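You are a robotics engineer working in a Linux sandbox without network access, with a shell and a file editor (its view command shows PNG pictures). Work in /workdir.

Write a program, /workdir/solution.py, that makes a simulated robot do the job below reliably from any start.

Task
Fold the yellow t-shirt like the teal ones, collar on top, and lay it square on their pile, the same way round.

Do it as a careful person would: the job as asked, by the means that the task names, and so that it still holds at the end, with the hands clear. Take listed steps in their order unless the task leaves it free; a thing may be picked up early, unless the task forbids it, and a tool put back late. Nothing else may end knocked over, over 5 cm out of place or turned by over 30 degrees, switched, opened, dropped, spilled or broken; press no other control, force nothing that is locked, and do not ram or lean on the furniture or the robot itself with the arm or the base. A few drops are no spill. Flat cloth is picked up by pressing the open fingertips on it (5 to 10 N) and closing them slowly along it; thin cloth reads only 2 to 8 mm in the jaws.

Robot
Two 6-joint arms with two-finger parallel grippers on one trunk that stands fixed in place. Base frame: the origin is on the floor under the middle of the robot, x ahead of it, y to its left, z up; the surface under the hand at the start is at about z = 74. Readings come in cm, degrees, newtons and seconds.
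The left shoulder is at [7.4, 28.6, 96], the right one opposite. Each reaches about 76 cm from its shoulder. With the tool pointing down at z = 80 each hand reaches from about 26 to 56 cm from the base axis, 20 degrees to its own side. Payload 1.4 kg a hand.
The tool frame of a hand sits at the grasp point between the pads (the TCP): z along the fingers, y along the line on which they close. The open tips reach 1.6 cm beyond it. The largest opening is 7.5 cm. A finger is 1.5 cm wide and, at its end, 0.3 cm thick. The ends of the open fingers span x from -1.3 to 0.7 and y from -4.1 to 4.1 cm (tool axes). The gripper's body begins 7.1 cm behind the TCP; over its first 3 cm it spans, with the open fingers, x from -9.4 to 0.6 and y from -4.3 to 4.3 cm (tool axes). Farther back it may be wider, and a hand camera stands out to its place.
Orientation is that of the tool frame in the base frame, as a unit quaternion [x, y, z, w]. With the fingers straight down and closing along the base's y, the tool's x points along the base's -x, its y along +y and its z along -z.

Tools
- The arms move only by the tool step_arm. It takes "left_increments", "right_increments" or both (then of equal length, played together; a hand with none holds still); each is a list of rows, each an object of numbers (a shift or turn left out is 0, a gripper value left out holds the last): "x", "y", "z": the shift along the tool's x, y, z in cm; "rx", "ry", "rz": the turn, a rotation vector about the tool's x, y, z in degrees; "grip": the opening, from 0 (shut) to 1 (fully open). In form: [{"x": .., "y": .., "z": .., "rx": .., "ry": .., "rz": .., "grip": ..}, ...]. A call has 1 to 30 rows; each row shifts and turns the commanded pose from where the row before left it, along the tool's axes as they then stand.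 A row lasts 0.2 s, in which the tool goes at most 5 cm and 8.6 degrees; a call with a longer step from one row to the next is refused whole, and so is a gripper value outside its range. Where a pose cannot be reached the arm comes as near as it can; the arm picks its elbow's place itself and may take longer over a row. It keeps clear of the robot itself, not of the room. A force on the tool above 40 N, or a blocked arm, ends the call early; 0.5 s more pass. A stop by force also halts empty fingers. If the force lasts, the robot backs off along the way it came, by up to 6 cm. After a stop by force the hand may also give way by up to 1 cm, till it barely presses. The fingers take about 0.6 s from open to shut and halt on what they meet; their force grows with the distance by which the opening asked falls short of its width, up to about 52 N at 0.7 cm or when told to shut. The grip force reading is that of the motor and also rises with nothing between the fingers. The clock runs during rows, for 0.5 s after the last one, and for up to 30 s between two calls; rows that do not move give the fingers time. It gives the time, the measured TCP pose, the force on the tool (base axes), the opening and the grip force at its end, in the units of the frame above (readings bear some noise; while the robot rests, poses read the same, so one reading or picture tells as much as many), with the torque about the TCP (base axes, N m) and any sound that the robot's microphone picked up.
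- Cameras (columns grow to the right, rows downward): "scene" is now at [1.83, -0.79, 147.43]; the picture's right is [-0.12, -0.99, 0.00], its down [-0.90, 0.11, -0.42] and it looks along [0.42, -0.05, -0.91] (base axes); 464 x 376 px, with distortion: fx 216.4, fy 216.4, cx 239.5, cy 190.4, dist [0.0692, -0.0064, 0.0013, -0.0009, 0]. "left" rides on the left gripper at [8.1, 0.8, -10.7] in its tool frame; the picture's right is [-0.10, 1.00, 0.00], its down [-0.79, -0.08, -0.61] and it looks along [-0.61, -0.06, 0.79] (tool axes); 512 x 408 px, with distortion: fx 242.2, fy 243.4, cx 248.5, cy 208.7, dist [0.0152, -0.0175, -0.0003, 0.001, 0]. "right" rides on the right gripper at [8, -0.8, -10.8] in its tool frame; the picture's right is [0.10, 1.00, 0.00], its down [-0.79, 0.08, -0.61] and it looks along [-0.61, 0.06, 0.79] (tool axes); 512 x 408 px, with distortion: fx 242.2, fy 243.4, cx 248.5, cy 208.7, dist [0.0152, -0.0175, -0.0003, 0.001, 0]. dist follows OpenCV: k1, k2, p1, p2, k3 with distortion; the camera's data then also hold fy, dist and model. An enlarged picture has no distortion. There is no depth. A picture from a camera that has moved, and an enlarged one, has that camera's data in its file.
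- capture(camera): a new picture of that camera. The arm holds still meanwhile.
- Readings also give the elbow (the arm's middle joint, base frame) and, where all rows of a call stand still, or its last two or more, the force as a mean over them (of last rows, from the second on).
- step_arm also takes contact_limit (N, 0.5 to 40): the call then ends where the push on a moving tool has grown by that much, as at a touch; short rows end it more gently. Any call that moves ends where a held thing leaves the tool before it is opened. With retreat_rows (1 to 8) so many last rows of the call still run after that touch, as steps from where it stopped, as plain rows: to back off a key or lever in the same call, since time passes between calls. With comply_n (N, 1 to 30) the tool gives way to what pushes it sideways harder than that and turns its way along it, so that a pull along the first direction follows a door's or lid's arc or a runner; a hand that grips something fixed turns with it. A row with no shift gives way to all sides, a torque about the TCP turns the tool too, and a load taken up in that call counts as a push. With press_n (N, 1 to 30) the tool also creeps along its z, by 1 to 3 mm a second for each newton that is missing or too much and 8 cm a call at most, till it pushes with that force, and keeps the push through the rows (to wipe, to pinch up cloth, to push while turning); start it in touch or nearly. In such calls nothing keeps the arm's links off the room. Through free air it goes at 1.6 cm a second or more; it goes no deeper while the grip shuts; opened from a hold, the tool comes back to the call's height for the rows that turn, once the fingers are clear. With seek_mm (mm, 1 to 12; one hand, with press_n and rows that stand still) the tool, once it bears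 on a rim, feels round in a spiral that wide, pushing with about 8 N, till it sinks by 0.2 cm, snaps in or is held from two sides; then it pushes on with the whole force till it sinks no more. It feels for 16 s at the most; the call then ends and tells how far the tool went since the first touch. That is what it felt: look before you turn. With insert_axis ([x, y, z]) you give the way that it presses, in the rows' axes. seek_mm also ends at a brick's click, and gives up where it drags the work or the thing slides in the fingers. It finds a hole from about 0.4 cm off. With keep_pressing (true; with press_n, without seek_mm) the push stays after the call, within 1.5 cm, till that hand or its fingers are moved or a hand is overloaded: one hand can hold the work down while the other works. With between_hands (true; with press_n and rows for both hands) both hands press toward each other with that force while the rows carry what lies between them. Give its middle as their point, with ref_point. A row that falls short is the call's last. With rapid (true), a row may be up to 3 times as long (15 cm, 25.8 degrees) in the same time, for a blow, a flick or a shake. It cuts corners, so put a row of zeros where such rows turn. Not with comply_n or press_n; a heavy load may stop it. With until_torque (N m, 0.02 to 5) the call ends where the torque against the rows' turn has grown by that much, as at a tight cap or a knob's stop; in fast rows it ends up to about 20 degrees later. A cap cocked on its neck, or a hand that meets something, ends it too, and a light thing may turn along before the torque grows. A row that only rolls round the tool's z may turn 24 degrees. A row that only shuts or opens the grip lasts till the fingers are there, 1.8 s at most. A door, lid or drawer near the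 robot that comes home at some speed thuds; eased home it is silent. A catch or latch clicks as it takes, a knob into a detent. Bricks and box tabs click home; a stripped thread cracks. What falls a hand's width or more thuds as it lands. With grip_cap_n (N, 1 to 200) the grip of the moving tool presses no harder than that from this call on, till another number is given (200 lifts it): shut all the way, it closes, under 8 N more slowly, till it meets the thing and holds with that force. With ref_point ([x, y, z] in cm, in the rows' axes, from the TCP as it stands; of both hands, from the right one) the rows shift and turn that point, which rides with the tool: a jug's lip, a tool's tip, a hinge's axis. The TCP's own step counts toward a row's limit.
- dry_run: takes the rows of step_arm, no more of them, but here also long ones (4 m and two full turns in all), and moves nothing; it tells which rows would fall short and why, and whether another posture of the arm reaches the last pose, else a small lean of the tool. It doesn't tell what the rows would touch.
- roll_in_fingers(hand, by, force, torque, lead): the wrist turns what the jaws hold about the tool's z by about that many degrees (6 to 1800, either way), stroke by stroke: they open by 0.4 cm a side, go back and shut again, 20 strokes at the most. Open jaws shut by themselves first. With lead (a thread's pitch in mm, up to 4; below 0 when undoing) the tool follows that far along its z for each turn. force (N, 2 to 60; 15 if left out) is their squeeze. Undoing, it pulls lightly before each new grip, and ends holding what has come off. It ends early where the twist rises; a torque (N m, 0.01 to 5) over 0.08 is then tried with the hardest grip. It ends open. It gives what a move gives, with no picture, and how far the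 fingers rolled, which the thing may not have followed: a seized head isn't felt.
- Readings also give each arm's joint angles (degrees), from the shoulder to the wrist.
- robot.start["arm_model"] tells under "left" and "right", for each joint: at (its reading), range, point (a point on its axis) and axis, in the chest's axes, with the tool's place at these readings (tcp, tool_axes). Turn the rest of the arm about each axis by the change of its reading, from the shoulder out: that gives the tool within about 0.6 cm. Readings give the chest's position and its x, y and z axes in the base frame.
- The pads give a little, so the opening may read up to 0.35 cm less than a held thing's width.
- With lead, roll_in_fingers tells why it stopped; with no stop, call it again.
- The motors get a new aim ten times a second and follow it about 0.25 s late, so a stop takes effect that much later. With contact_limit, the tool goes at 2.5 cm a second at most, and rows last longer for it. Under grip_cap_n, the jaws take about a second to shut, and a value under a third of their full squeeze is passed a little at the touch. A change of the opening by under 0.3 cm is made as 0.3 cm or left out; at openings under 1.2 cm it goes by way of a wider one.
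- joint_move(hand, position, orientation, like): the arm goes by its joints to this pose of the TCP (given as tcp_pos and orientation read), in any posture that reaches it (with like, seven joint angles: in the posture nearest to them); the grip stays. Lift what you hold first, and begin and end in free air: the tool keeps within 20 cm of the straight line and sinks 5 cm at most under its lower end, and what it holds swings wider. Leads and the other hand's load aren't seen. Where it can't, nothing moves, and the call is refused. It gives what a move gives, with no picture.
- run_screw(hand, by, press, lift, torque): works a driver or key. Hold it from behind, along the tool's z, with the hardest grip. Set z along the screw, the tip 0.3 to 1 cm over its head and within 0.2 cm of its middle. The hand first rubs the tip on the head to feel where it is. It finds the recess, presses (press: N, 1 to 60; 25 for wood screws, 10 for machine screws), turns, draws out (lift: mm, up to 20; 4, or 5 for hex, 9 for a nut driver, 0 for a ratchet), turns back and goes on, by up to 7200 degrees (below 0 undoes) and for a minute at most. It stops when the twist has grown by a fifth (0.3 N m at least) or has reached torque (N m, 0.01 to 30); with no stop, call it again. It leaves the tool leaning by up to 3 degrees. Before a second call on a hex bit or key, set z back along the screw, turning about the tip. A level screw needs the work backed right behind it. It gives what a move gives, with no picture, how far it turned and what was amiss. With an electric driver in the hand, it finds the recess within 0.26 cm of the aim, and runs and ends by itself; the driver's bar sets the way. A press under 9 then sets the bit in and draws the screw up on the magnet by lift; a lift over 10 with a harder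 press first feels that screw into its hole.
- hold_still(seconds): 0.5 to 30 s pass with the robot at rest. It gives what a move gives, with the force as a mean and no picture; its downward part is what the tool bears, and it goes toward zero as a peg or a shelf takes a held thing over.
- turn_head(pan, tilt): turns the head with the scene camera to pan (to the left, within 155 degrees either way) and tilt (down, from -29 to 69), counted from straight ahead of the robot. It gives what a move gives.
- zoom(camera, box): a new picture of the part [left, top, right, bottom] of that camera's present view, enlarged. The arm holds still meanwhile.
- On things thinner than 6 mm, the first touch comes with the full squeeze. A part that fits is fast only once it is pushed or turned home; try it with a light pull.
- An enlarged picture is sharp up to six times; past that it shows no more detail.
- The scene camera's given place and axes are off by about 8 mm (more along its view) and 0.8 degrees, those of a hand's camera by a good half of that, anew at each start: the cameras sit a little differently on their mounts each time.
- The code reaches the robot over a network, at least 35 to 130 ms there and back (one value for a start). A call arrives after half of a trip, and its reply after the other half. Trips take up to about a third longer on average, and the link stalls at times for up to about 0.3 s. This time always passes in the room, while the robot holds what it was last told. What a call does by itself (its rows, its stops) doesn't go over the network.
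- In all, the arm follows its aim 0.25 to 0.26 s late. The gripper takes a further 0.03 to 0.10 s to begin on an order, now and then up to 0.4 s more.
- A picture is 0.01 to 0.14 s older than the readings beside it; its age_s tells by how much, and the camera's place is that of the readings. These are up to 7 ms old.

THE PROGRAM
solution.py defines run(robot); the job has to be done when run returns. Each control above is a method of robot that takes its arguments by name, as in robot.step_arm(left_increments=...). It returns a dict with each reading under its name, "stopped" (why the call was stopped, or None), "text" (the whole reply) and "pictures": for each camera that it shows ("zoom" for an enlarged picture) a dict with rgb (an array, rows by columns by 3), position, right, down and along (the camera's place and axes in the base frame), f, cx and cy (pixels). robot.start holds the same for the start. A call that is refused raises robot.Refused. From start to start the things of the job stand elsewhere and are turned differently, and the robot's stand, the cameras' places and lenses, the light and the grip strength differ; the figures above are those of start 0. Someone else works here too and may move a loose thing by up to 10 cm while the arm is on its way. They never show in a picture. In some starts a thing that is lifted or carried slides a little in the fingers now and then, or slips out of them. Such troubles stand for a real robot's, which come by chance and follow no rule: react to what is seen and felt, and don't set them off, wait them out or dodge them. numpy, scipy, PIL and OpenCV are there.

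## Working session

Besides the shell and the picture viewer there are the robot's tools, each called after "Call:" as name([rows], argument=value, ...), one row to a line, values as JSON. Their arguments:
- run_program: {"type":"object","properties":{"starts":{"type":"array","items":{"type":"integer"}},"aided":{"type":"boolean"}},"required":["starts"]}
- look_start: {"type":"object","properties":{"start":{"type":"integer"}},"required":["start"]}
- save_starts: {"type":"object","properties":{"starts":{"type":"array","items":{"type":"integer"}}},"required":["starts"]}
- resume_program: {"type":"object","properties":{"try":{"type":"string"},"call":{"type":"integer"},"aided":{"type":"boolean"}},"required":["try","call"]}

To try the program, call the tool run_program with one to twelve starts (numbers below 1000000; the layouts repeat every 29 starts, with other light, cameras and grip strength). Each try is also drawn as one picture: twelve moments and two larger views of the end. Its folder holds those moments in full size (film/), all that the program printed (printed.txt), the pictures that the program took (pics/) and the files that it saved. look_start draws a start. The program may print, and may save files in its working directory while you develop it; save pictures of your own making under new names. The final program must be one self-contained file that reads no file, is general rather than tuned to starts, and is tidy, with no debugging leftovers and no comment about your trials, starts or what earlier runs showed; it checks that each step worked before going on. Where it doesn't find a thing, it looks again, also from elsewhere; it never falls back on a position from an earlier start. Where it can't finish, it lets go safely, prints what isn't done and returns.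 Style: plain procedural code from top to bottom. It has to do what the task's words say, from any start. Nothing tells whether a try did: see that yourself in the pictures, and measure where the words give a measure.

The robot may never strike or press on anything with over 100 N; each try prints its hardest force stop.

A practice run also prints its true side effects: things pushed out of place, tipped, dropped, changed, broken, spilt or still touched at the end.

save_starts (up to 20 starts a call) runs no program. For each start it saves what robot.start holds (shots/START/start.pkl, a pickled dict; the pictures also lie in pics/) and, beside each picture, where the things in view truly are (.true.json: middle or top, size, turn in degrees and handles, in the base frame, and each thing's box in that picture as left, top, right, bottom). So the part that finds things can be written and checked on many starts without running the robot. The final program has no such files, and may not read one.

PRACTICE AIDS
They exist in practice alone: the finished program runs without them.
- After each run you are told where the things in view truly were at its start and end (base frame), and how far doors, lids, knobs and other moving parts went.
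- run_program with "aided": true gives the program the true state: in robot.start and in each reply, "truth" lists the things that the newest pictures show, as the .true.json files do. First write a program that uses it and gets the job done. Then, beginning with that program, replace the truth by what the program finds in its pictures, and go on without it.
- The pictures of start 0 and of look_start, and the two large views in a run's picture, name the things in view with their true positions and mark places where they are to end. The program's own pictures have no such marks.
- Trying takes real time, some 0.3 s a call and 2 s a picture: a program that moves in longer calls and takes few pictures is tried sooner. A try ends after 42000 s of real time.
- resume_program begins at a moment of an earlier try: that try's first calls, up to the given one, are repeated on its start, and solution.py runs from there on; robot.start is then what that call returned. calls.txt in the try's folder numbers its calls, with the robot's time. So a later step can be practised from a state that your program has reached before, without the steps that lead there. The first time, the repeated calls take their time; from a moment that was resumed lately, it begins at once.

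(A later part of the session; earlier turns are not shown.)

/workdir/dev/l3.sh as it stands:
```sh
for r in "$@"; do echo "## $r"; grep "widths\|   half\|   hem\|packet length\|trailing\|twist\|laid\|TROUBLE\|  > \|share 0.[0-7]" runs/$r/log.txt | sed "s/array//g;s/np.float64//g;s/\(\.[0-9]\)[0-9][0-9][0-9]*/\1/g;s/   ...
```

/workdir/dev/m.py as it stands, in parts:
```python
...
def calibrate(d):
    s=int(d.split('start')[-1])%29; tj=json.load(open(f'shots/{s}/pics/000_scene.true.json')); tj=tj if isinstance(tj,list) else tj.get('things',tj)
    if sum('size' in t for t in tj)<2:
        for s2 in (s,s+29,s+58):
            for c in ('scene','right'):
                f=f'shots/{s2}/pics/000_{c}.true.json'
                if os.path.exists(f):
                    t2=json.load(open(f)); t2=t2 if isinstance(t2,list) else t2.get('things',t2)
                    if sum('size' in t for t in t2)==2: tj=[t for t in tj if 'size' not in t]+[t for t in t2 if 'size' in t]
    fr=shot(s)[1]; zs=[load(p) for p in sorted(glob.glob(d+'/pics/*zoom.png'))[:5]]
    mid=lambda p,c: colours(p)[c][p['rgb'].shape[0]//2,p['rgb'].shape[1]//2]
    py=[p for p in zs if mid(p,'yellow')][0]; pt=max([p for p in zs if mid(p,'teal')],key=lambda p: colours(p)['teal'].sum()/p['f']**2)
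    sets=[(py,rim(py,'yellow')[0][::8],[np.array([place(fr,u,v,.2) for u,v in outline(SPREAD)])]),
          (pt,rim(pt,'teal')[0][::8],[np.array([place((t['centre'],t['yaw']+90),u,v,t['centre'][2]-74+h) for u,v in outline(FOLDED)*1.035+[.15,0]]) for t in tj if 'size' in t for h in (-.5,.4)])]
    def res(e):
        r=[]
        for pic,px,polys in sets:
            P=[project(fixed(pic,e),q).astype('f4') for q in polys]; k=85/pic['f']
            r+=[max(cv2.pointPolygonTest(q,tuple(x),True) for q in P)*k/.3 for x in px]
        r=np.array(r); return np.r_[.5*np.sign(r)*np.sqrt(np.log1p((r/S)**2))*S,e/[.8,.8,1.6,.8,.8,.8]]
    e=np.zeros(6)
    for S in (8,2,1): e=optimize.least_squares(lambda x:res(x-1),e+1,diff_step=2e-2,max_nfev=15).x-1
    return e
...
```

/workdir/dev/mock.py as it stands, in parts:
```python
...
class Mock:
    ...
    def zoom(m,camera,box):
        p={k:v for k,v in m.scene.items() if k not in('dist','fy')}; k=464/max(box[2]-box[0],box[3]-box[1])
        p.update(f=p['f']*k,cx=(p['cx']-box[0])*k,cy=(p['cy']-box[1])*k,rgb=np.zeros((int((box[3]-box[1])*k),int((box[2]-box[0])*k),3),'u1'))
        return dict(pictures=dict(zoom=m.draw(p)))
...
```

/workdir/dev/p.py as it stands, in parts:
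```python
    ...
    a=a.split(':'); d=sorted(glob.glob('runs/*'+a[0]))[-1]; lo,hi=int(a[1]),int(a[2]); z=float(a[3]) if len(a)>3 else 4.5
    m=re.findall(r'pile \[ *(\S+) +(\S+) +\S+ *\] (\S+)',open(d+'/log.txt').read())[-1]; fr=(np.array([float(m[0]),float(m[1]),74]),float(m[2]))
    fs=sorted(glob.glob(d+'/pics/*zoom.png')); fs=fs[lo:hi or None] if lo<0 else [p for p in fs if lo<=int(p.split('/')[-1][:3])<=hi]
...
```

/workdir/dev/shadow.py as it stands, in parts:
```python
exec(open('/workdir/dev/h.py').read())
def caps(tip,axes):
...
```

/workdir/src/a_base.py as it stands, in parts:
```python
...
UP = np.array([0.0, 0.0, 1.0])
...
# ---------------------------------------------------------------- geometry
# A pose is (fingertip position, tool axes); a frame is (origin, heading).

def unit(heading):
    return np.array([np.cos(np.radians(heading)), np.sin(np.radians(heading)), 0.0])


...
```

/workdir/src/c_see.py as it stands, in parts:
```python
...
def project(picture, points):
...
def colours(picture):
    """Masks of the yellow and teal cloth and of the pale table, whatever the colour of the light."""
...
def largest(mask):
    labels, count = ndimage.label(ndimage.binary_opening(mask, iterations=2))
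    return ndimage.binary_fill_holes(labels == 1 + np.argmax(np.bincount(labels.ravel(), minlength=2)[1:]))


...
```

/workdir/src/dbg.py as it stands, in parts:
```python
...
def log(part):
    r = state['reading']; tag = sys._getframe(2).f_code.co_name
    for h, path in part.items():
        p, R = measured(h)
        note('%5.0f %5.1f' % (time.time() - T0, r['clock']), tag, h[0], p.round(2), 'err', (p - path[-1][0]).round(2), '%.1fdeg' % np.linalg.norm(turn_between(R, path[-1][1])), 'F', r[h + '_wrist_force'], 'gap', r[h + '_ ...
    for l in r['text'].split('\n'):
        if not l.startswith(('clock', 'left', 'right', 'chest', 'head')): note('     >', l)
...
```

Call:
run_program(starts=[130,155,142,143,136,153,144,158,139,141], aided=false)

```text
start 130: the program ran to its end; ended at 211 s after 253 calls; force stops 0; side effects: none; picture: runs/038_start130/film.png
truly, at the start (base frame, cm): yellow t-shirt middle [40.2, -8.7, 74.2], its own corners (two of the hem, then the upper outer ends) [[17.4, -20.1, 74.2], [22.5, 9.6, 74.2], [54.0, 12.3, 74.3], [46.3, -33.1, 74.3]], the middle of its top edge [57.9, -11.7, 74.2], 100% lying open; folded teal t-shirt middle [28.5, -54.8, 77.0], turned -85.0 degrees; folded teal t-shirt middle [27.9, -54.3, 75.0], turned -88.0 degrees
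truly, at the end (base frame, cm): yellow t-shirt middle [25.5, -27.5, 75.3], its own corners (two of the hem, then the upper outer ends) [[34.1, -22.3, 74.6], [33.0, -33.6, 74.6], [25.3, -23.5, 75.6], [30.1, -28.4, 75.0]], the middle of its top edge [34.4, -28.0, 74.8], 26% lying open; folded teal t-shirt middle [28.5, -54.8, 77.0], turned -85.0 degrees; folded teal t-shirt middle [27.9, -54.3, 75.0], turned -88.0 degrees
While laying it on the pile: the pile was moved
While laying it on the pile: the pile was moved
While laying it on the pile: the pile was moved
While laying it on the pile: the pile was moved
While laying it on the pile: the pile was moved
Not done: laying it on the pile

start 155: the program ran to its end; ended at 216 s after 257 calls; force stops 0; side effects: none; picture: runs/038_start155/film.png
truly, at the start (base frame, cm): yellow t-shirt middle [42.3, -2.4, 74.2], its own corners (two of the hem, then the upper outer ends) [[20.9, -16.3, 74.2], [22.7, 13.8, 74.2], [53.7, 20.0, 74.3], [51.0, -26.0, 74.3]], the middle of its top edge [60.3, -3.5, 74.2], 100% lying open; folded teal t-shirt middle [26.2, -49.6, 77.0], turned -89.0 degrees; folded teal t-shirt middle [25.7, -49.1, 75.0], turned -92.0 degrees
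truly, at the end (base frame, cm): yellow t-shirt middle [21.6, -18.9, 75.4], its own corners (two of the hem, then the upper outer ends) [[29.5, -13.3, 74.8], [29.1, -23.8, 74.6], [22.2, -13.9, 75.5], [26.1, -15.8, 74.6]], the middle of its top edge [31.1, -18.6, 75.0], 25% lying open; folded teal t-shirt middle [26.2, -49.6, 77.0], turned -89.0 degrees; folded teal t-shirt middle [25.7, -49.1, 75.0], turned -92.0 degrees
While laying it on the pile: the pile was moved
While laying it on the pile: the pile was moved
While laying it on the pile: the pile was moved
While laying it on the pile: the pile was moved
While laying it on the pile: the pile was moved
While laying it on the pile: the pile was moved
Not done: laying it on the pile

start 142: the program ran to its end; ended at 149 s after 152 calls; force stops 0; side effects: none; picture: runs/038_start142/film.png
truly, at the start (base frame, cm): yellow t-shirt middle [40.6, 8.9, 74.2], its own corners (two of the hem, then the upper outer ends) [[23.8, -10.2, 74.2], [17.3, 19.2, 74.2], [45.5, 33.5, 74.3], [55.4, -11.4, 74.3]], the middle of its top edge [58.2, 12.8, 74.2], 100% lying open; folded teal t-shirt middle [26.3, -28.8, 77.0], turned -87.0 degrees; folded teal t-shirt middle [25.7, -28.4, 75.0], turned -90.0 degrees
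truly, at the end (base frame, cm): yellow t-shirt middle [24.9, -29.5, 79.5], its own corners (two of the hem, then the upper outer ends) [[33.1, -24.0, 78.7], [32.3, -35.3, 78.8], [27.4, -25.8, 80.9], [28.0, -23.4, 79.5]], the middle of its top edge [34.2, -31.2, 78.4], 26% lying open; folded teal t-shirt middle [26.3, -30.5, 77.0], turned -89.0 degrees; folded teal t-shirt middle [25.7, -28.6, 75.0], turned -90.0 degrees

start 143: the program ran to its end; ended at 133 s after 146 calls; force stops 0; side effects: none; picture: runs/038_start143/film.png
truly, at the start (base frame, cm): yellow t-shirt middle [43.2, 0.5, 74.2], its own corners (two of the hem, then the upper outer ends) [[22.8, -14.8, 74.2], [22.5, 15.3, 74.2], [53.1, 23.6, 74.3], [53.5, -22.4, 74.3]], the middle of its top edge [61.2, 0.7, 74.2], 100% lying open; folded teal t-shirt middle [40.6, -44.7, 77.0], turned -52.0 degrees; folded teal t-shirt middle [39.6, -45.3, 75.0], turned -55.0 degrees
truly, at the end (base frame, cm): yellow t-shirt middle [40.5, -44.8, 79.4], its own corners (two of the hem, then the upper outer ends) [[43.5, -35.1, 78.0], [48.3, -46.0, 78.6], [40.1, -43.0, 78.6], [38.0, -35.9, 77.6]], the middle of its top edge [48.7, -40.5, 78.2], 29% lying open; folded teal t-shirt middle [41.8, -46.4, 77.0], turned -55.0 degrees; folded teal t-shirt middle [39.7, -45.5, 75.0], turned -55.0 degrees
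While laying it on the pile: the shirt does not lie square on the pile

start 136: the program ran to its end; ended at 149 s after 153 calls; force stops 0; side effects: none; picture: runs/038_start136/film.png
truly, at the start (base frame, cm): yellow t-shirt middle [39.4, -6.8, 74.2], its own corners (two of the hem, then the upper outer ends) [[17.0, -18.9, 74.2], [21.2, 11.0, 74.2], [52.6, 14.6, 74.3], [46.2, -31.0, 74.3]], the middle of its top edge [57.2, -9.3, 74.2], 100% lying open; folded teal t-shirt middle [37.5, -55.7, 77.0], turned -120.0 degrees; folded teal t-shirt middle [36.7, -54.7, 75.0], turned -122.0 degrees
truly, at the end (base frame, cm): yellow t-shirt middle [36.7, -56.2, 79.4], its own corners (two of the hem, then the upper outer ends) [[46.5, -55.9, 78.7], [38.1, -64.9, 78.7], [42.2, -54.7, 79.9], [37.2, -58.3, 78.5]], the middle of its top edge [44.5, -62.2, 78.2], 29% lying open; folded teal t-shirt middle [36.8, -57.0, 77.0], turned -121.0 degrees; folded teal t-shirt middle [36.6, -55.0, 75.0], turned -123.0 degrees

start 153: the program ran to its end; ended at 144 s after 152 calls; force stops 0; side effects: none; picture: runs/038_start153/film.png
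truly, at the start (base frame, cm): yellow t-shirt middle [52.4, 12.9, 74.2], its own corners (two of the hem, then the upper outer ends) [[30.2, 0.4, 74.2], [33.8, 30.3, 74.2], [65.2, 34.6, 74.3], [59.7, -11.1, 74.3]], the middle of its top edge [70.3, 10.8, 74.2], 100% lying open; folded teal t-shirt middle [46.3, -34.0, 77.0], turned -105.0 degrees; folded teal t-shirt middle [45.5, -33.4, 75.0], turned -108.0 degrees
truly, at the end (base frame, cm): yellow t-shirt middle [45.2, -35.0, 79.4], its own corners (two of the hem, then the upper outer ends) [[55.2, -32.1, 78.7], [50.7, -43.5, 78.6], [49.4, -33.6, 80.4], [48.4, -27.4, 79.4]], the middle of its top edge [54.0, -37.8, 78.8], 26% lying open; folded teal t-shirt middle [45.8, -35.4, 77.0], turned -106.0 degrees; folded teal t-shirt middle [45.5, -33.5, 75.0], turned -108.0 degrees

start 144: the program ran to its end; ended at 141 s after 151 calls; force stops 0; side effects: none; picture: runs/038_start144/film.png
truly, at the start (base frame, cm): yellow t-shirt middle [40.1, 0.4, 74.2], its own corners (two of the hem, then the upper outer ends) [[17.6, -11.5, 74.2], [22.0, 18.3, 74.2], [53.4, 21.7, 74.3], [46.7, -23.8, 74.3]], the middle of its top edge [57.9, -2.2, 74.2], 100% lying open; folded teal t-shirt middle [30.4, -46.1, 77.0], turned -116.0 degrees; folded teal t-shirt middle [29.6, -45.5, 75.0], turned -119.0 degrees
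truly, at the end (base frame, cm): yellow t-shirt middle [28.6, -45.7, 79.5], its own corners (two of the hem, then the upper outer ends) [[38.4, -44.6, 78.7], [32.0, -53.9, 78.7], [32.2, -43.3, 80.5], [34.6, -43.7, 80.0]], the middle of its top edge [36.1, -51.3, 78.5], 27% lying open; folded teal t-shirt middle [29.6, -47.7, 77.0], turned -116.0 degrees; folded teal t-shirt middle [29.5, -45.7, 75.0], turned -119.0 degrees

start 158: the program ran to its end; ended at 176 s after 202 calls; force stops 0; side effects: none; picture: runs/038_start158/film.png
truly, at the start (base frame, cm): yellow t-shirt middle [39.5, -7.4, 74.2], its own corners (two of the hem, then the upper outer ends) [[17.9, -20.8, 74.2], [20.2, 9.2, 74.2], [51.3, 14.8, 74.3], [47.8, -31.1, 74.3]], the middle of its top edge [57.4, -8.7, 74.2], 100% lying open; folded teal t-shirt middle [38.1, -48.0, 77.0], turned -60.0 degrees; folded teal t-shirt middle [37.2, -47.9, 75.0], turned -63.0 degrees
truly, at the end (base frame, cm): yellow t-shirt middle [37.6, -49.9, 79.4], its own corners (two of the hem, then the upper outer ends) [[42.7, -42.1, 78.7], [47.9, -52.0, 78.5], [37.8, -45.7, 80.0], [33.4, -42.2, 79.4]], the middle of its top edge [46.1, -45.9, 78.9], 27% lying open; folded teal t-shirt middle [37.4, -48.3, 75.0], turned -63.0 degrees; folded teal t-shirt middle [39.1, -50.0, 77.0], turned -60.0 degrees
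While laying it on the pile: the shirt does not lie square on the pile
While laying it on the pile: the shirt does not lie square on the pile
While laying it on the pile: the shirt does not lie square on the pile
While laying it on the pile: the shirt does not lie square on the pile
While laying it on the pile: the shirt does not lie square on the pile
While laying it on the pile: the shirt does not lie square on the pile
Not done: laying it on the pile

start 139: the program ran to its end; ended at 147 s after 153 calls; force stops 0; side effects: none; picture: runs/038_start139/film.png
truly, at the start (base frame, cm): yellow t-shirt middle [40.9, 0.1, 74.2], its own corners (two of the hem, then the upper outer ends) [[18.0, -11.1, 74.2], [23.4, 18.6, 74.2], [54.9, 21.0, 74.3], [46.7, -24.4, 74.3]], the middle of its top edge [58.6, -3.1, 74.2], 100% lying open; folded teal t-shirt middle [27.0, -42.8, 77.0], turned -93.0 degrees; folded teal t-shirt middle [26.4, -42.3, 75.0], turned -96.0 degrees
truly, at the end (base frame, cm): yellow t-shirt middle [26.0, -43.9, 79.3], its own corners (two of the hem, then the upper outer ends) [[35.6, -39.0, 78.7], [32.6, -50.4, 78.7], [28.7, -39.6, 79.9], [30.6, -38.4, 79.2]], the middle of its top edge [35.5, -45.2, 78.5], 27% lying open; folded teal t-shirt middle [26.7, -44.5, 77.0], turned -95.0 degrees; folded teal t-shirt middle [26.4, -42.5, 75.0], turned -96.0 degrees

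start 141: the program ran to its end; ended at 147 s after 154 calls; force stops 0; side effects: none; picture: runs/038_start141/film.png
truly, at the start (base frame, cm): yellow t-shirt middle [51.4, 8.6, 74.2], its own corners (two of the hem, then the upper outer ends) [[29.7, -4.7, 74.2], [32.2, 25.3, 74.2], [63.3, 30.8, 74.3], [59.6, -15.1, 74.3]], the middle of its top edge [69.3, 7.2, 74.2], 100% lying open; folded teal t-shirt middle [44.9, -40.9, 77.0], turned -73.0 degrees; folded teal t-shirt middle [44.1, -40.2, 75.0], turned -75.0 degrees
truly, at the end (base frame, cm): yellow t-shirt middle [45.0, -41.7, 79.6], its own corners (two of the hem, then the upper outer ends) [[51.3, -34.3, 78.6], [53.8, -43.9, 79.0], [44.9, -38.1, 80.2], [46.1, -33.1, 79.8]], the middle of its top edge [53.3, -40.9, 79.1], 26% lying open; folded teal t-shirt middle [45.3, -43.0, 77.0], turned -76.0 degrees; folded teal t-shirt middle [44.3, -40.8, 75.0], turned -77.0 degrees
```

```bash
cd /workdir; sh dev/l3.sh 038_start130 038_start155 038_start142 038_start143 038_start136 038_start153 038_start144 038_start158 038_start139 038_start141 | uniq | awk '!(/TROUBLE|laid/ && seen[$0]++>1)'; python3 dev/m.py 038_start142:26.3,-30.5,-89 038_start143:41.8,-46.4,-55 038_start136:36.8,-57,-121 038_start153:45.8,-35.4,-106 038_start144:29.6,-47.7,-116 038_start158:39.1,-50,-60 038_start139:26.7,-44.5,-95 038_start141:45.3,-43,-76 | grep outer
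```

```text
## 038_start130
 widths [([-15.1, 7. ]), ([-15.1, 7.4]), ([-15. , 7.3]), ([-18. , 7.5])]
 widths [([-9. , 7.3]), ([-8.9, 7.7]), ([-8.7, 7.9]), ([-8.8, 8.5])]
 half [26.3 1.2 74. ] -0.4 length 39.7 width 16.8
 hem 23.3 aside 1.2 [-7.8 8.9] [-8.7 8.7]
 packet length 19.3 width 17.3
TROUBLE laying it on the pile the pile was moved
## 038_start155
 widths [([-15.3, 6.9]), ([-14.9, 7.4]), ([-14.5, 7.8]), ([-17.5, 8.5])]
 widths [([-9.1, 6.5]), ([-8.9, 6.9]), ([-8.7, 7. ]), ([-9.2, 6.9])]
 half [28.1 -1.7 74. ] 8.8 length 39.3 width 16.5
 hem 20.1 aside 1.1 [-7.9 9.3] [-7.9 8.4]
 packet length 18.9 width 17.0
TROUBLE laying it on the pile the pile was moved
## 038_start142
 widths [([-14.9, 8.6]), ([-15. , 8.5]), ([-14.8, 8.3]), ([-17.7, 8.8])]
 widths [([-7.3, 8.8]), ([-7.7, 8.8]), ([-7.7, 8.6]), ([-8.5, 8.6])]
 half [26.4 -0.2 74. ] 4.4 length 39.3 width 16.4
 hem 20.8 aside 0.9 [-7.7 8.4] [-8.6 8.8]
 packet length 18.8 width 16.5
 trailing v 22.2 turn 6.8 near -6.7 far 9.5
 trailing v 14.9 turn -2.6 near -7.2 far 10.2
 trailing v 10.4 turn -3.4 near -8.0 far 9.6
 twist -2.2 dragged 0.9 v -7.1
 laid -0.8 -0.9 -5.2 ((17.0), (18.1))
## 038_start143
 widths [([-15.1, 7.2]), ([-15. , 7.5]), ([-14.9, 8. ]), ([-17.8, 8.5])]
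 widths [([-9. , 7.1]), ([-8.9, 7.6]), ([-8.9, 7.8]), ([-9. , 8.1])]
 half [26.5 0.5 74. ] 2.5 length 39.6 width 16.7
 hem 22.6 aside 0.2 [-8.6 7.8 ] [-8.6 8.6 ]
 packet length 19.3 width 17.5
 locate right [ 1.66 0.68 -0.25 -0.78 1.03 -0.97] share 0.71 86 [ 0.24 -0.08 0.19]
 trailing v 24.1 turn 4.5 near -9.6 far 9.1
 trailing v 16.5 turn 2.9 near -8.6 far 9.8
 trailing v 13.1 turn 6.0 near -8.1 far 9.7
 twist -16.0 dragged 0.0 v -7.8
 laid -0.0 -1.8 -12.8 ((18.2), (20.5))
TROUBLE laying it on the pile the shirt does not lie square on the pile
 laid 1.1 -0.3 -0.0 ((18.2), (20.5))
## 038_start136
 widths [([-15.1, 7.4]), ([-15. , 7.9]), ([-15. , 8.1]), ([-17.5, 8.6])]
 widths [([-8.9, 8.4]), ([-8.7, 8.6]), ([-8.7, 8.6]), ([-8.8, 8.6])]
 half [26. -0.9 74. ] 1.4 length 39.0 width 17.4
 hem 20.2 aside 0.9 [-8.4 8.9] [-8.7 8.9]
 packet length 19.8 width 17.5
 trailing v 22.8 turn 3.5 near -9.9 far 10.3
 trailing v 15.7 turn 0.9 near -9.5 far 10.4
 trailing v 11.2 turn 0.1 near -9.4 far 10.2
 twist -5.5 dragged 1.2 v -7.8
 laid 1.2 -1.0 -2.8 ((18.5), (18.3))
## 038_start153
 widths [([-14.7, 8.6]), ([-14.8, 8.5]), ([-14.9, 8.4]), ([-17.9, 8.8])]
 widths [([-7.5, 8.8]), ([-7.8, 8.7]), ([-7.8, 8.5]), ([-8.5, 8.7])]
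 half [27.2 -0.9 74. ] 3.7 length 39.5 width 16.3
 hem 21.6 aside 0.1 [-8.8 7.6] [-8.6 8.7]
 packet length 19.0 width 16.3
 trailing v 22.4 turn 6.2 near -9.9 far 9.6
 trailing v 15.3 turn -4.0 near -8.3 far 10.5
 trailing v 10.4 turn 3.0 near -9.1 far 10.1
 twist -7.7 dragged 1.5 v -7.5
 laid 0.8 -1.2 -5.0 ((19.0), (17.7))
## 038_start144
 widths [([-14.9, 8.2]), ([-14.9, 8.2]), ([-14.9, 8.2]), ([-17.6, 8.7])]
 widths [([-6.9, 8.8]), ([-7.5, 8.8]), ([-7.7, 8.6]), ([-8.5, 8.6])]
 half [27.3 -0.6 74. ] 2.8 length 39.4 width 16.5
 hem 20.6 aside -0.2 [-8.7 7.3] [-8.5 8.9]
 packet length 19.2 width 16.1
 trailing v 22.2 turn 6.9 near -10.8 far 8.3
 trailing v 14.6 turn -2.6 near -9.2 far 9.5
 trailing v 9.8 turn -1.9 near -9.3 far 9.9
 twist -4.1 dragged 1.4 v -6.9
 laid -0.2 -0.2 -4.5 ((18.2), (18.1))
## 038_start158
 widths [([-15. , 8.7]), ([-14.9, 8.6]), ([-14.7, 8.4]), ([-17.7, 8.6])]
 widths [([-7.1, 8.8]), ([-7.5, 8.8]), ([-7.7, 8.6]), ([-7.8, 8.7])]
 half [28.2 -1.8 74. ] 3.3 length 39.5 width 16.5
 hem 20.2 aside 0.6 [-8.3 8.2] [-8.3 8.4]
 packet length 19.3 width 16.7
 trailing v 22.5 turn 4.8 near -9.8 far 8.4
 trailing v 15.5 turn -0.7 near -9.1 far 9.0
 trailing v 11.3 turn 6.0 near -9.8 far 8.2
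 twist -12.8 dragged 0.0 v -7.5
 laid -0.6 -3.7 -5.2 ((19.0), (19.3))
TROUBLE laying it on the pile the shirt does not lie square on the pile
 laid -0.6 -3.6 -4.7 ((19.1), (19.3))
 laid -0.6 -3.6 -5.6 ((19.0), (19.4))
 laid -0.6 -3.6 -5.6 ((19.0), (19.4))
 laid -0.6 -3.6 -5.5 ((19.1), (19.3))
 laid -0.4 -3.7 -4.4 ((19.0), (19.4))
## 038_start139
 widths [([-14.3, 8.4]), ([-14.4, 8.7]), ([-14.4, 8.5]), ([-17.4, 8.6])]
 widths [([-8.1, 8.5]), ([-7.9, 8.8]), ([-7.8, 8.7]), ([-7.9, 8.6])]
 half [28.7 -0.4 74. ] 2.7 length 40.0 width 16.8
 hem 20.5 aside -0.1 [-9.4 7.9 ] [-8.3 8.4]
 packet length 19.9 width 17.0
 trailing v 22.6 turn -1.6 near -9.4 far 10.5
 trailing v 15.4 turn -3.7 near -8.6 far 10.3
 trailing v 11.1 turn -0.5 near -9.4 far 9.6
 twist 6.4 dragged 0.0 v -7.3
 laid -0.4 -1.7 -6.9 ((18.4), (18.7))
## 038_start141
 widths [([-15.1, 8.6]), ([-14.9, 8.7]), ([-14.7, 8.2]), ([-17.8, 8.6])]
 widths [([-7. , 8.8]), ([-7.6, 8.9]), ([-7.9, 8.4]), ([-8.6, 8.6])]
 half [26.4 -1.8 74. ] 2.6 length 39.6 width 16.7
 hem 21.1 aside 0.8 [-7.9 8.2] [-8.5 8.7]
 packet length 18.1 width 17.1
 trailing v 23.0 turn 3.6 near -9.3 far 9.1
 trailing v 15.4 turn -0.7 near -8.1 far 10.2
 trailing v 11.6 turn -2.6 near -7.9 far 10.0
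 twist -0.9 dragged 1.6 v -7.8
 laid 0.7 -0.6 -3.4 ((17.9), (19.0))
   outer u -7.9..9.2 (17.1) v -8.8..9.8 (18.6) | median u -7.9..8.6 (16.5) v -8.3..9.6 (17.9) | turn -1 fill 0.92
   outer u -9.4..9.2 (18.6) v -9.8..12.5 (22.3) | median u -9.2..8.4 (17.7) v -9.2..11.3 (20.6) | turn 0 fill 0.85
   outer u -8.8..10.6 (19.4) v -9.4..9.1 (18.6) | median u -8.6..9.0 (17.6) v -9.2..9.1 (18.2) | turn -1 fill 0.83
   outer u -8.6..10.7 (19.3) v -9.1..8.8 (17.9) | median u -8.4..9.4 (17.8) v -8.7..8.8 (17.4) | turn 0 fill 0.87
   outer u -9.6..8.9 (18.5) v -8.4..10.2 (18.6) | median u -9.5..8.0 (17.5) v -8.2..10.1 (18.3) | turn 0 fill 0.89
   outer u -10.2..8.9 (19.1) v -10.6..9.2 (19.8) | median u -9.9..8.0 (17.9) v -10.2..9.1 (19.3) | turn 4 fill 0.89
   outer u -8.8..10.2 (18.9) v -9.6..9.6 (19.2) | median u -8.2..9.3 (17.5) v -9.6..9.5 (19.1) | turn 3 fill 0.89
   outer u -8.5..9.8 (18.3) v -9.9..9.8 (19.6) | median u -8.2..8.9 (17.1) v -9.5..9.6 (19.1) | turn 2 fill 0.87
```

View /workdir/pics/a.png

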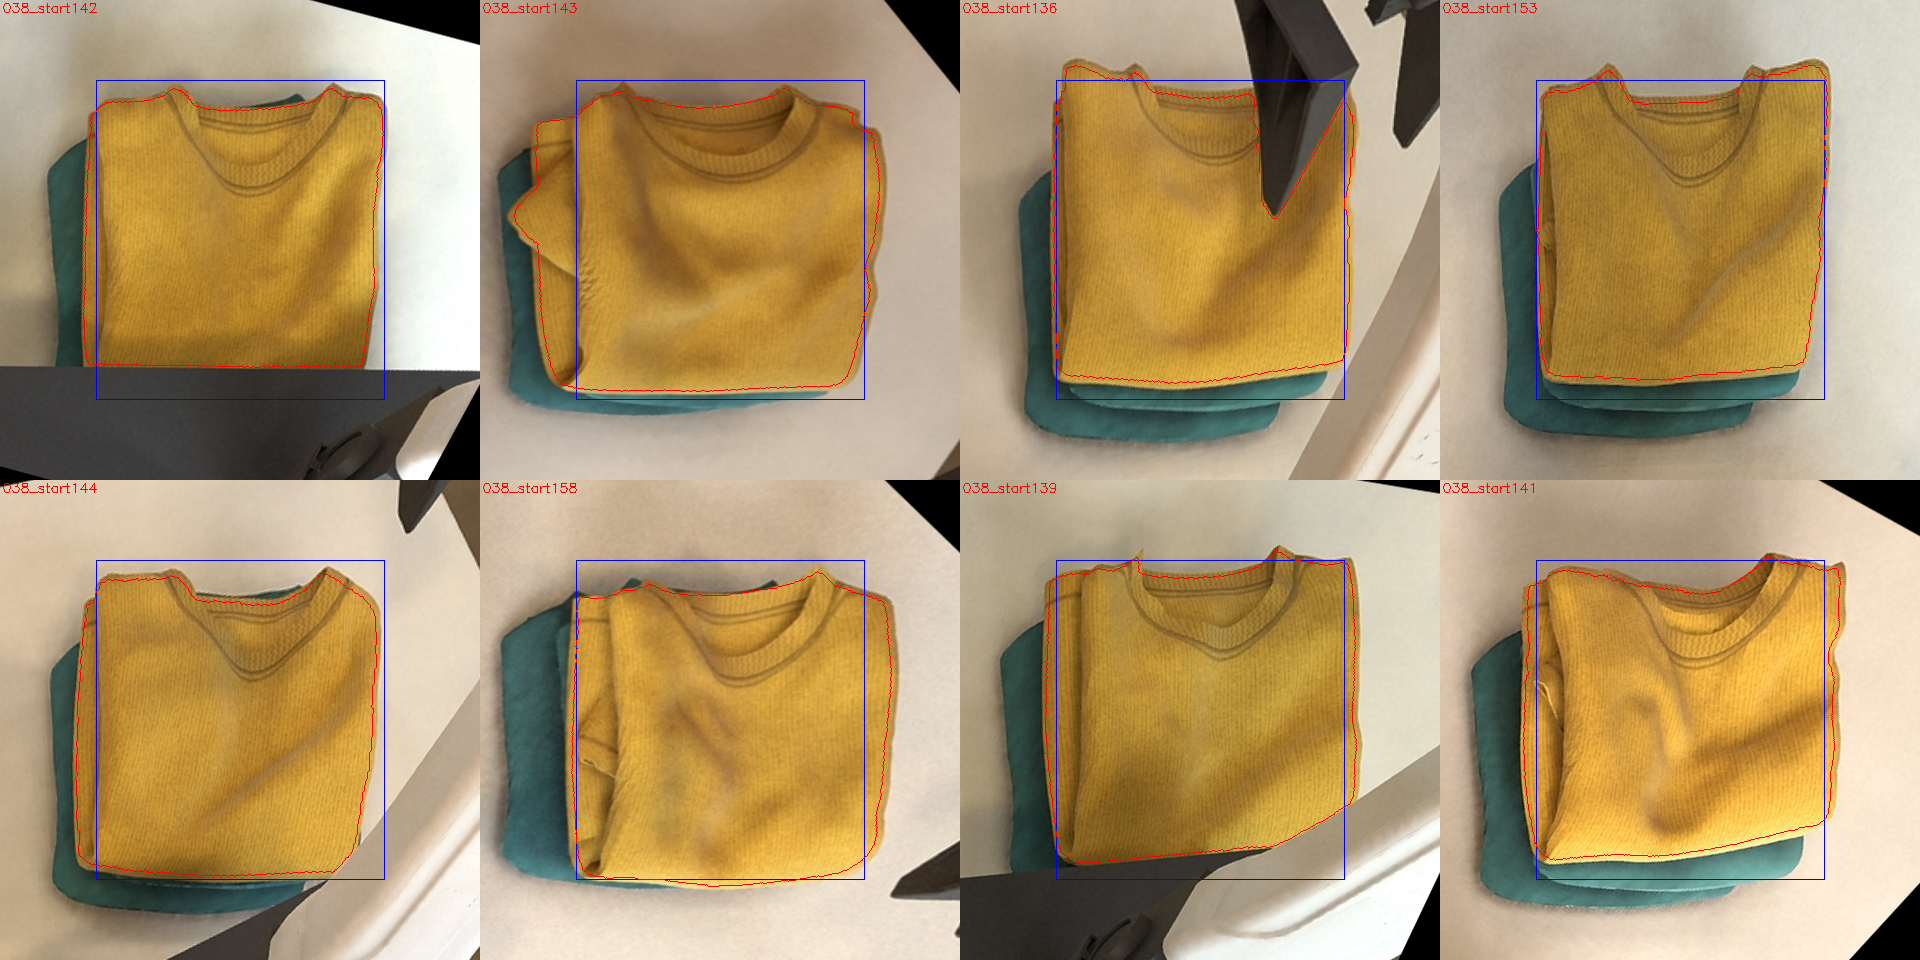

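```bash
cd /workdir; cat > dev/hv.py <<'E'
# hand camera's top view at the end, in the pile's frame
exec(open('/workdir/dev/h.py').read())
import re
ims=[]
for a in sys.argv[1:]:
    d=sorted(glob.glob('runs/*'+a))[-1]
    m=re.findall(r'pile \[ *(\S+) +(\S+) +\S+ *\] (\S+)',open(d+'/log.txt').read())[-1]; fr=(np.array([float(m[0]),float(m[1]),74]),float(m[2]))
    pic=[p for p in map(load,sorted(glob.glob(d+'/pics/*zoom.png'))[-12:]) if p['position'][2]<130][-1]
    s=16; U,V=np.meshgrid(15-np.arange(30*s)/s,15-np.arange(30*s)/s,indexing='ij'); o=np.zeros(2)
    for _ in range(2):
        uv=project(pic,fr[0]+(U+o[0])[...,None]*unit(fr[1])+(V+o[1])[...,None]*unit(fr[1]+90)+5.3*UP).astype('f4'); im=cv2.remap(pic['rgb'],uv[...,0],uv[...,1],cv2.INTER_LINEAR)
        k=largest(cv2.remap(colours(pic)['yellow'].astype('f4'),uv[...,0],uv[...,1],cv2.INTER_LINEAR)>.5); o+=[U[k].mean(),V[k].mean()]
    r=cv2.minAreaRect(np.argwhere(k)[:,::-1].astype('f4')); cv2.polylines(im,[cv2.boxPoints(r).astype('i4')],True,(0,0,255)); w,h=np.array(r[1])/s
    if abs((r[2]+90)%180-90)>45: w,h=h,w
    cv2.putText(im,d[5:]+' %.1f wide %.1f long fill %.2f'%(w,h,k.sum()/np.prod(r[1])),(2,14),0,.5,(255,0,0)); ims.append(im)
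n=min(4,len(ims))
while len(ims)%n: ims.append(ims[0]*0)
cv2.imwrite('pics/a.png',np.vstack([np.hstack(ims[i:i+n]) for i in range(0,len(ims),n)])[...,::-1])
E
python3 dev/hv.py 038_start142 038_start143 038_start136 038_start153 038_start144 038_start158 038_start139 038_start141 037_start151 037_start127 037_start109 034_start114
```

```text
(no output)
```

View /workdir/pics/a.png

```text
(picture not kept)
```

```bash
cd /workdir; cat > dev/sl.py <<'E'
import sys,re,ast,glob,numpy as np
for a in sys.argv[1:]:
    d=sorted(glob.glob('runs/*'+a))[-1]; last=None; tag=''; print('##',d)
    for l in open(d+'/log.txt'):
        w=l.split()
        if len(w)>3 and w[0].isdigit() and w[2]!='park': tag=w[1]+' '+w[2]
        if 'own_corners' in l:
            t=ast.literal_eval(l[l.index('{'):]); c=np.array(t['centre']); o=np.array(t['own_corners']); n=np.array(t['neck'])
            if np.linalg.norm(o[2]-o[3])>20: continue
            v=o[0]-o[1]; v[2]=0; v/=np.linalg.norm(v); u=np.array([v[1],-v[0],0])
            s=' '.join('%s(%5.1f %5.1f %4.1f)'%(k,(p-c)@u,(p-c)@v,p[2]-74) for k,p in (('first',o[2]),('second',o[3]),('neck',n)))+' top %.1f'%(t['top_z']-74)
            if s!=last: print('%-18s'%tag,s)
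            last=s
E
python3 dev/sl.py 036_start113 033_start74 031_start85 027_start74 027_start85 024_start21 024_start6 2>&1 | cut -c1-130
```

```text
## runs/036_start113
                   first( -8.9   5.1  1.2) second( -9.8  -3.1  1.8) neck(-17.6   1.0  0.2) top 2.4
100.9 carry        first( -7.5   4.0  9.6) second( -6.4  -3.4 10.9) neck(-10.1  -0.3 15.2) top 16.5
106.8 stroke_off   first(  0.6   3.5  1.1) second(  3.6  -0.2  0.4) neck(  7.9   0.8  0.6) top 4.4
124.8 slide        first(  0.5   3.5  1.1) second(  3.5  -0.2  0.5) neck(  8.0   0.9  0.6) top 3.4
139.0 carry        first(  0.3   2.7  0.9) second(  3.5  -0.8  0.6) neck(  8.3  -0.2  1.7) top 10.6
140.6 carry        first(  0.6   3.0  2.9) second(  3.4   0.5  3.8) neck(  8.1  -0.2  3.6) top 12.5
142.0 carry        first(  0.9   3.4  5.8) second(  3.3   0.7  5.8) neck(  8.1  -0.2  5.0) top 12.8
144.3 carry        first(  1.1   3.1  5.9) second(  3.3   0.1  4.7) neck(  9.0  -0.4  4.7) top 8.7
147.7 draw_onto_pile first(  1.2   3.0  5.9) second(  3.3  -0.0  4.7) neck(  9.1  -0.5  4.5) top 7.5
## runs/033_start74
                   first(  1.2   4.6  1.7) second(  3.6  -0.7  0.5) neck(  9.1   0.1  0.8) top 3.6
135.6 carry        first(  0.8   3.6  1.5) second(  3.7  -0.6  2.2) neck(  8.7   0.2  3.3) top 11.0
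137.3 carry        first(  0.9   3.2  2.4) second(  3.5   0.3  4.8) neck(  8.7   0.6  5.7) top 12.6
138.7 carry        first(  1.0   4.1  5.4) second(  3.7   0.2  6.4) neck(  8.6   0.1  6.8) top 13.4
141.0 carry        first(  1.2   4.1  5.1) second(  3.7  -0.2  4.5) neck(  9.1  -0.1  5.1) top 9.2
145.1 draw_onto_pile first(  1.4   4.2  5.1) second(  3.7  -0.2  4.5) neck(  9.1  -0.2  5.0) top 8.3
## runs/031_start85
## runs/027_start74
32.3 stroke_off    first( -9.8   2.7  1.3) second(-10.6  19.9  0.2) neck(-17.8  -3.3  0.2) top 2.4
46.0 take_sleeve_across first( -9.5   4.8  1.4) second(-10.4   0.5  3.8) neck(-17.7  -0.7  0.2) top 3.8
48.2 stroke_off    first( -9.7   4.9  1.2) second( -9.5  -3.4  2.8) neck(-17.8  -0.8  0.2) top 2.8
63.8 slide         first( -9.4   5.0  1.1) second( -9.3  -3.2  2.4) neck(-17.6  -0.4  0.2) top 2.7
79.0 slide         first( -9.6   5.0  1.1) second( -9.5  -3.2  2.4) neck(-17.8  -0.6  0.2) top 2.7
94.9 lay_collar_on_hem first( -7.0   4.9 10.6) second( -4.9  -3.0 11.5) neck(-10.5  -0.5 15.9) top 16.9
100.1 stroke_off   first(  0.9   4.6  1.7) second(  3.7  -0.5  0.5) neck(  9.1   0.2  0.8) top 3.6
119.4 slide        first(  1.2   4.6  1.7) second(  3.6  -0.7  0.5) neck(  9.1   0.1  0.8) top 3.6
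135.1 draw_onto_pile first(  0.4   4.4  5.3) second(  3.6   0.4  5.2) neck(  8.7   1.4  4.9) top 11.4
137.3 draw_onto_pile first(  0.5   4.2  5.1) second(  3.7   0.1  4.7) neck(  8.8   1.3  4.7) top 9.5
141.3 draw_onto_pile first(  0.6   4.5  5.1) second(  3.6   0.3  4.7) neck(  8.8   1.4  4.7) top 7.9
## runs/027_start85
19.9 stroke_off    first(-10.0   1.5  1.6) second(-10.6  20.1  0.2) neck(-17.8  -3.0  0.2) top 2.4
34.2 take_sleeve_across first( -9.6   4.1  1.5) second(-10.6   0.6  3.7) neck(-17.7   0.3  0.2) top 3.7
41.1 stroke_off    first( -9.7   4.2  1.2) second(-10.2  -3.2  2.8) neck(-17.8   0.2  0.2) top 3.2
56.6 slide         first( -9.6   3.7  1.1) second( -9.7  -3.6  2.2) neck(-17.3  -0.5  0.2) top 2.7
73.2 slide         first( -9.7   4.0  1.2) second(-10.0  -3.4  2.2) neck(-17.6  -0.1  0.2) top 2.7
90.9 let_go        first( -6.6   2.9  2.7) second( -2.1  -1.9  2.9) neck( -5.7  -1.4  4.0) top 8.0
## runs/024_start21
32.3 stroke_off    first(-10.3   1.2  1.3) second(-10.3  20.3  0.2) neck(-17.8  -2.8  0.2) top 2.3
46.7 take_sleeve_across first(-10.0   3.8  1.1) second(-10.3  -0.7  3.3) neck(-17.6   0.4  0.2) top 3.3
49.2 stroke_off    first(-10.1   3.8  0.9) second( -9.9  -5.2  2.1) neck(-17.7   0.1  0.2) top 2.4
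65.2 slide         first( -9.9   3.9  0.7) second( -9.5  -5.1  2.0) neck(-17.4   0.2  0.2) top 2.4
81.1 slide         first(-10.2   3.9  0.7) second( -9.6  -5.3  1.7) neck(-17.7   0.0  0.2) top 2.4
97.2 lay_collar_on_hem first( -7.8   3.8 10.1) second( -6.0  -5.3 10.9) neck( -9.8  -0.0 15.1) top 16.4
103.0 stroke_off   first(  1.7   3.4  1.0) second(  2.6  -0.9  0.5) neck(  9.0  -0.2  0.8) top 3.5
123.1 slide        first(  1.9   3.5  1.1) second(  2.6  -0.7  0.5) neck(  9.1  -0.3  0.8) top 3.2
137.4 draw_onto_pile first(  1.4   3.5  5.3) second(  2.7  -0.3  5.4) neck(  9.1  -0.4  6.4) top 12.0
139.6 draw_onto_pile first(  1.8   3.1  5.1) second(  2.7  -0.7  4.5) neck(  9.2  -1.2  4.9) top 9.9
143.4 draw_onto_pile first(  1.7   3.3  5.0) second(  2.5  -0.6  4.5) neck(  9.2  -1.1  4.9) top 8.0
## runs/024_start6
33.5 stroke_off    first(-11.0  -0.3  2.0) second(-13.4  18.1  0.2) neck(-16.9  -5.6  0.2) top 2.4
48.4 let_go        first(-10.8  -0.3  1.9) second(-13.2  18.5  0.2) neck(-17.1  -5.6  0.2) top 2.3
61.0 take_sleeve_across first(-10.8   1.3  1.8) second(-10.0  -2.9  3.2) neck(-16.9  -3.7  0.2) top 3.3
63.4 stroke_off    first(-11.0   1.4  1.6) second( -8.3  -7.2  2.2) neck(-17.0  -3.9  0.2) top 2.3
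78.1 slide         first(-10.8   1.4  1.4) second( -8.0  -7.1  2.1) neck(-16.7  -4.2  0.2) top 2.3
93.2 slide         first(-11.2   1.5  1.4) second( -8.2  -7.0  2.0) neck(-16.9  -4.4  0.2) top 2.2
107.7 lay_collar_on_hem first( -8.1   2.0 12.0) second( -3.9  -5.6 12.2) neck(-10.0  -2.3 15.0) top 16.5
112.5 stroke_off   first(  0.7   3.0  1.4) second(  0.7  -5.0  1.4) neck(  6.7  -0.6  0.7) top 3.5
131.4 slide        first(  0.5   2.8  1.1) second(  0.6  -5.1  1.4) neck(  6.7  -0.8  0.6) top 3.3
145.3 draw_onto_pile first(  0.4  -3.1  6.7) second(  3.3  -3.0  5.6) neck(  0.6  -8.8  6.4) top 11.2
147.2 draw_onto_pile first(  0.2  -3.4  6.5) second(  3.3  -3.2  5.5) neck(  0.6  -8.9  4.8) top 8.4
150.8 draw_onto_pile first(  0.4  -3.2  6.6) second(  3.3  -3.1  5.5) neck(  0.7  -8.5  4.4) top 7.7
```

```bash
cd /workdir; ls runs/038_start143/pics/*.png | sed 's/.*\///' | tr '\n' ' ' | cut -c1-2000
```

```text
000_left.png 000_right.png 000_scene.png 003_scene.png 004_zoom.png 006_scene.png 007_zoom.png 008_scene.png 009_zoom.png 011_zoom.png 012_left.png 016_left.png 018_left.png 023_scene.png 024_zoom.png 025_scene.png 026_zoom.png 028_zoom.png 029_right.png 033_right.png 035_right.png 040_scene.png 041_zoom.png 042_scene.png 043_zoom.png 045_zoom.png 046_left.png 047_right.png 052_left.png 053_right.png 056_left.png 057_right.png 060_scene.png 061_zoom.png 063_zoom.png 064_left.png 065_right.png 069_left.png 070_right.png 073_left.png 074_right.png 077_scene.png 078_zoom.png 080_zoom.png 081_left.png 082_right.png 086_left.png 087_right.png 089_left.png 090_right.png 093_zoom.png 094_left.png 095_right.png 097_zoom.png 098_left.png 099_right.png 103_scene.png 104_zoom.png 106_scene.png 107_zoom.png 108_scene.png 109_zoom.png 111_zoom.png 112_right.png 116_right.png 119_right.png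 122_scene.png 123_zoom.png 124_scene.png 125_zoom.png 127_zoom.png 128_right.png 131_right.png 134_right.png 135_zoom.png 137_zoom.png 139_zoom.png 141_zoom.png 142_right.png 145_zoom.png 146_right.png 149_zoom.png 151_scene.png 152_zoom.png 153_scene.png 154_left.png 155_right.png 160_scene.png 161_zoom.png 
```

```bash
cd /workdir; python3 - <<'E'
import cv2,numpy as np,glob,re
rows=[]
for r in ['038_start143','038_start153','038_start158','038_start136']:
    d='runs/'+r; t=[l.split()[1] for l in open(d+'/log.txt') if ' carry r' in l][1]
    n=[int(l.split()[0]) for l in open(d+'/calls.txt') if l.split()[1]==t and 'step_arm' in l][0]
    fs=[f for f in sorted(glob.glob(d+'/pics/*zoom.png'))]; k=[i for i,f in enumerate(fs) if int(f.split('/')[-1][:3])>n][0]
    ims=[]
    for f in (fs[k-2],fs[k],fs[k+1],fs[k+2]):
        im=cv2.resize(cv2.imread(f),(480,390),interpolation=cv2.INTER_AREA); cv2.putText(im,f[5:],(2,14),0,.45,(0,0,255)); ims.append(im)
    rows.append(np.hstack(ims))
cv2.imwrite('pics/a.png',np.vstack(rows))
E
```

```text
(no output)
```

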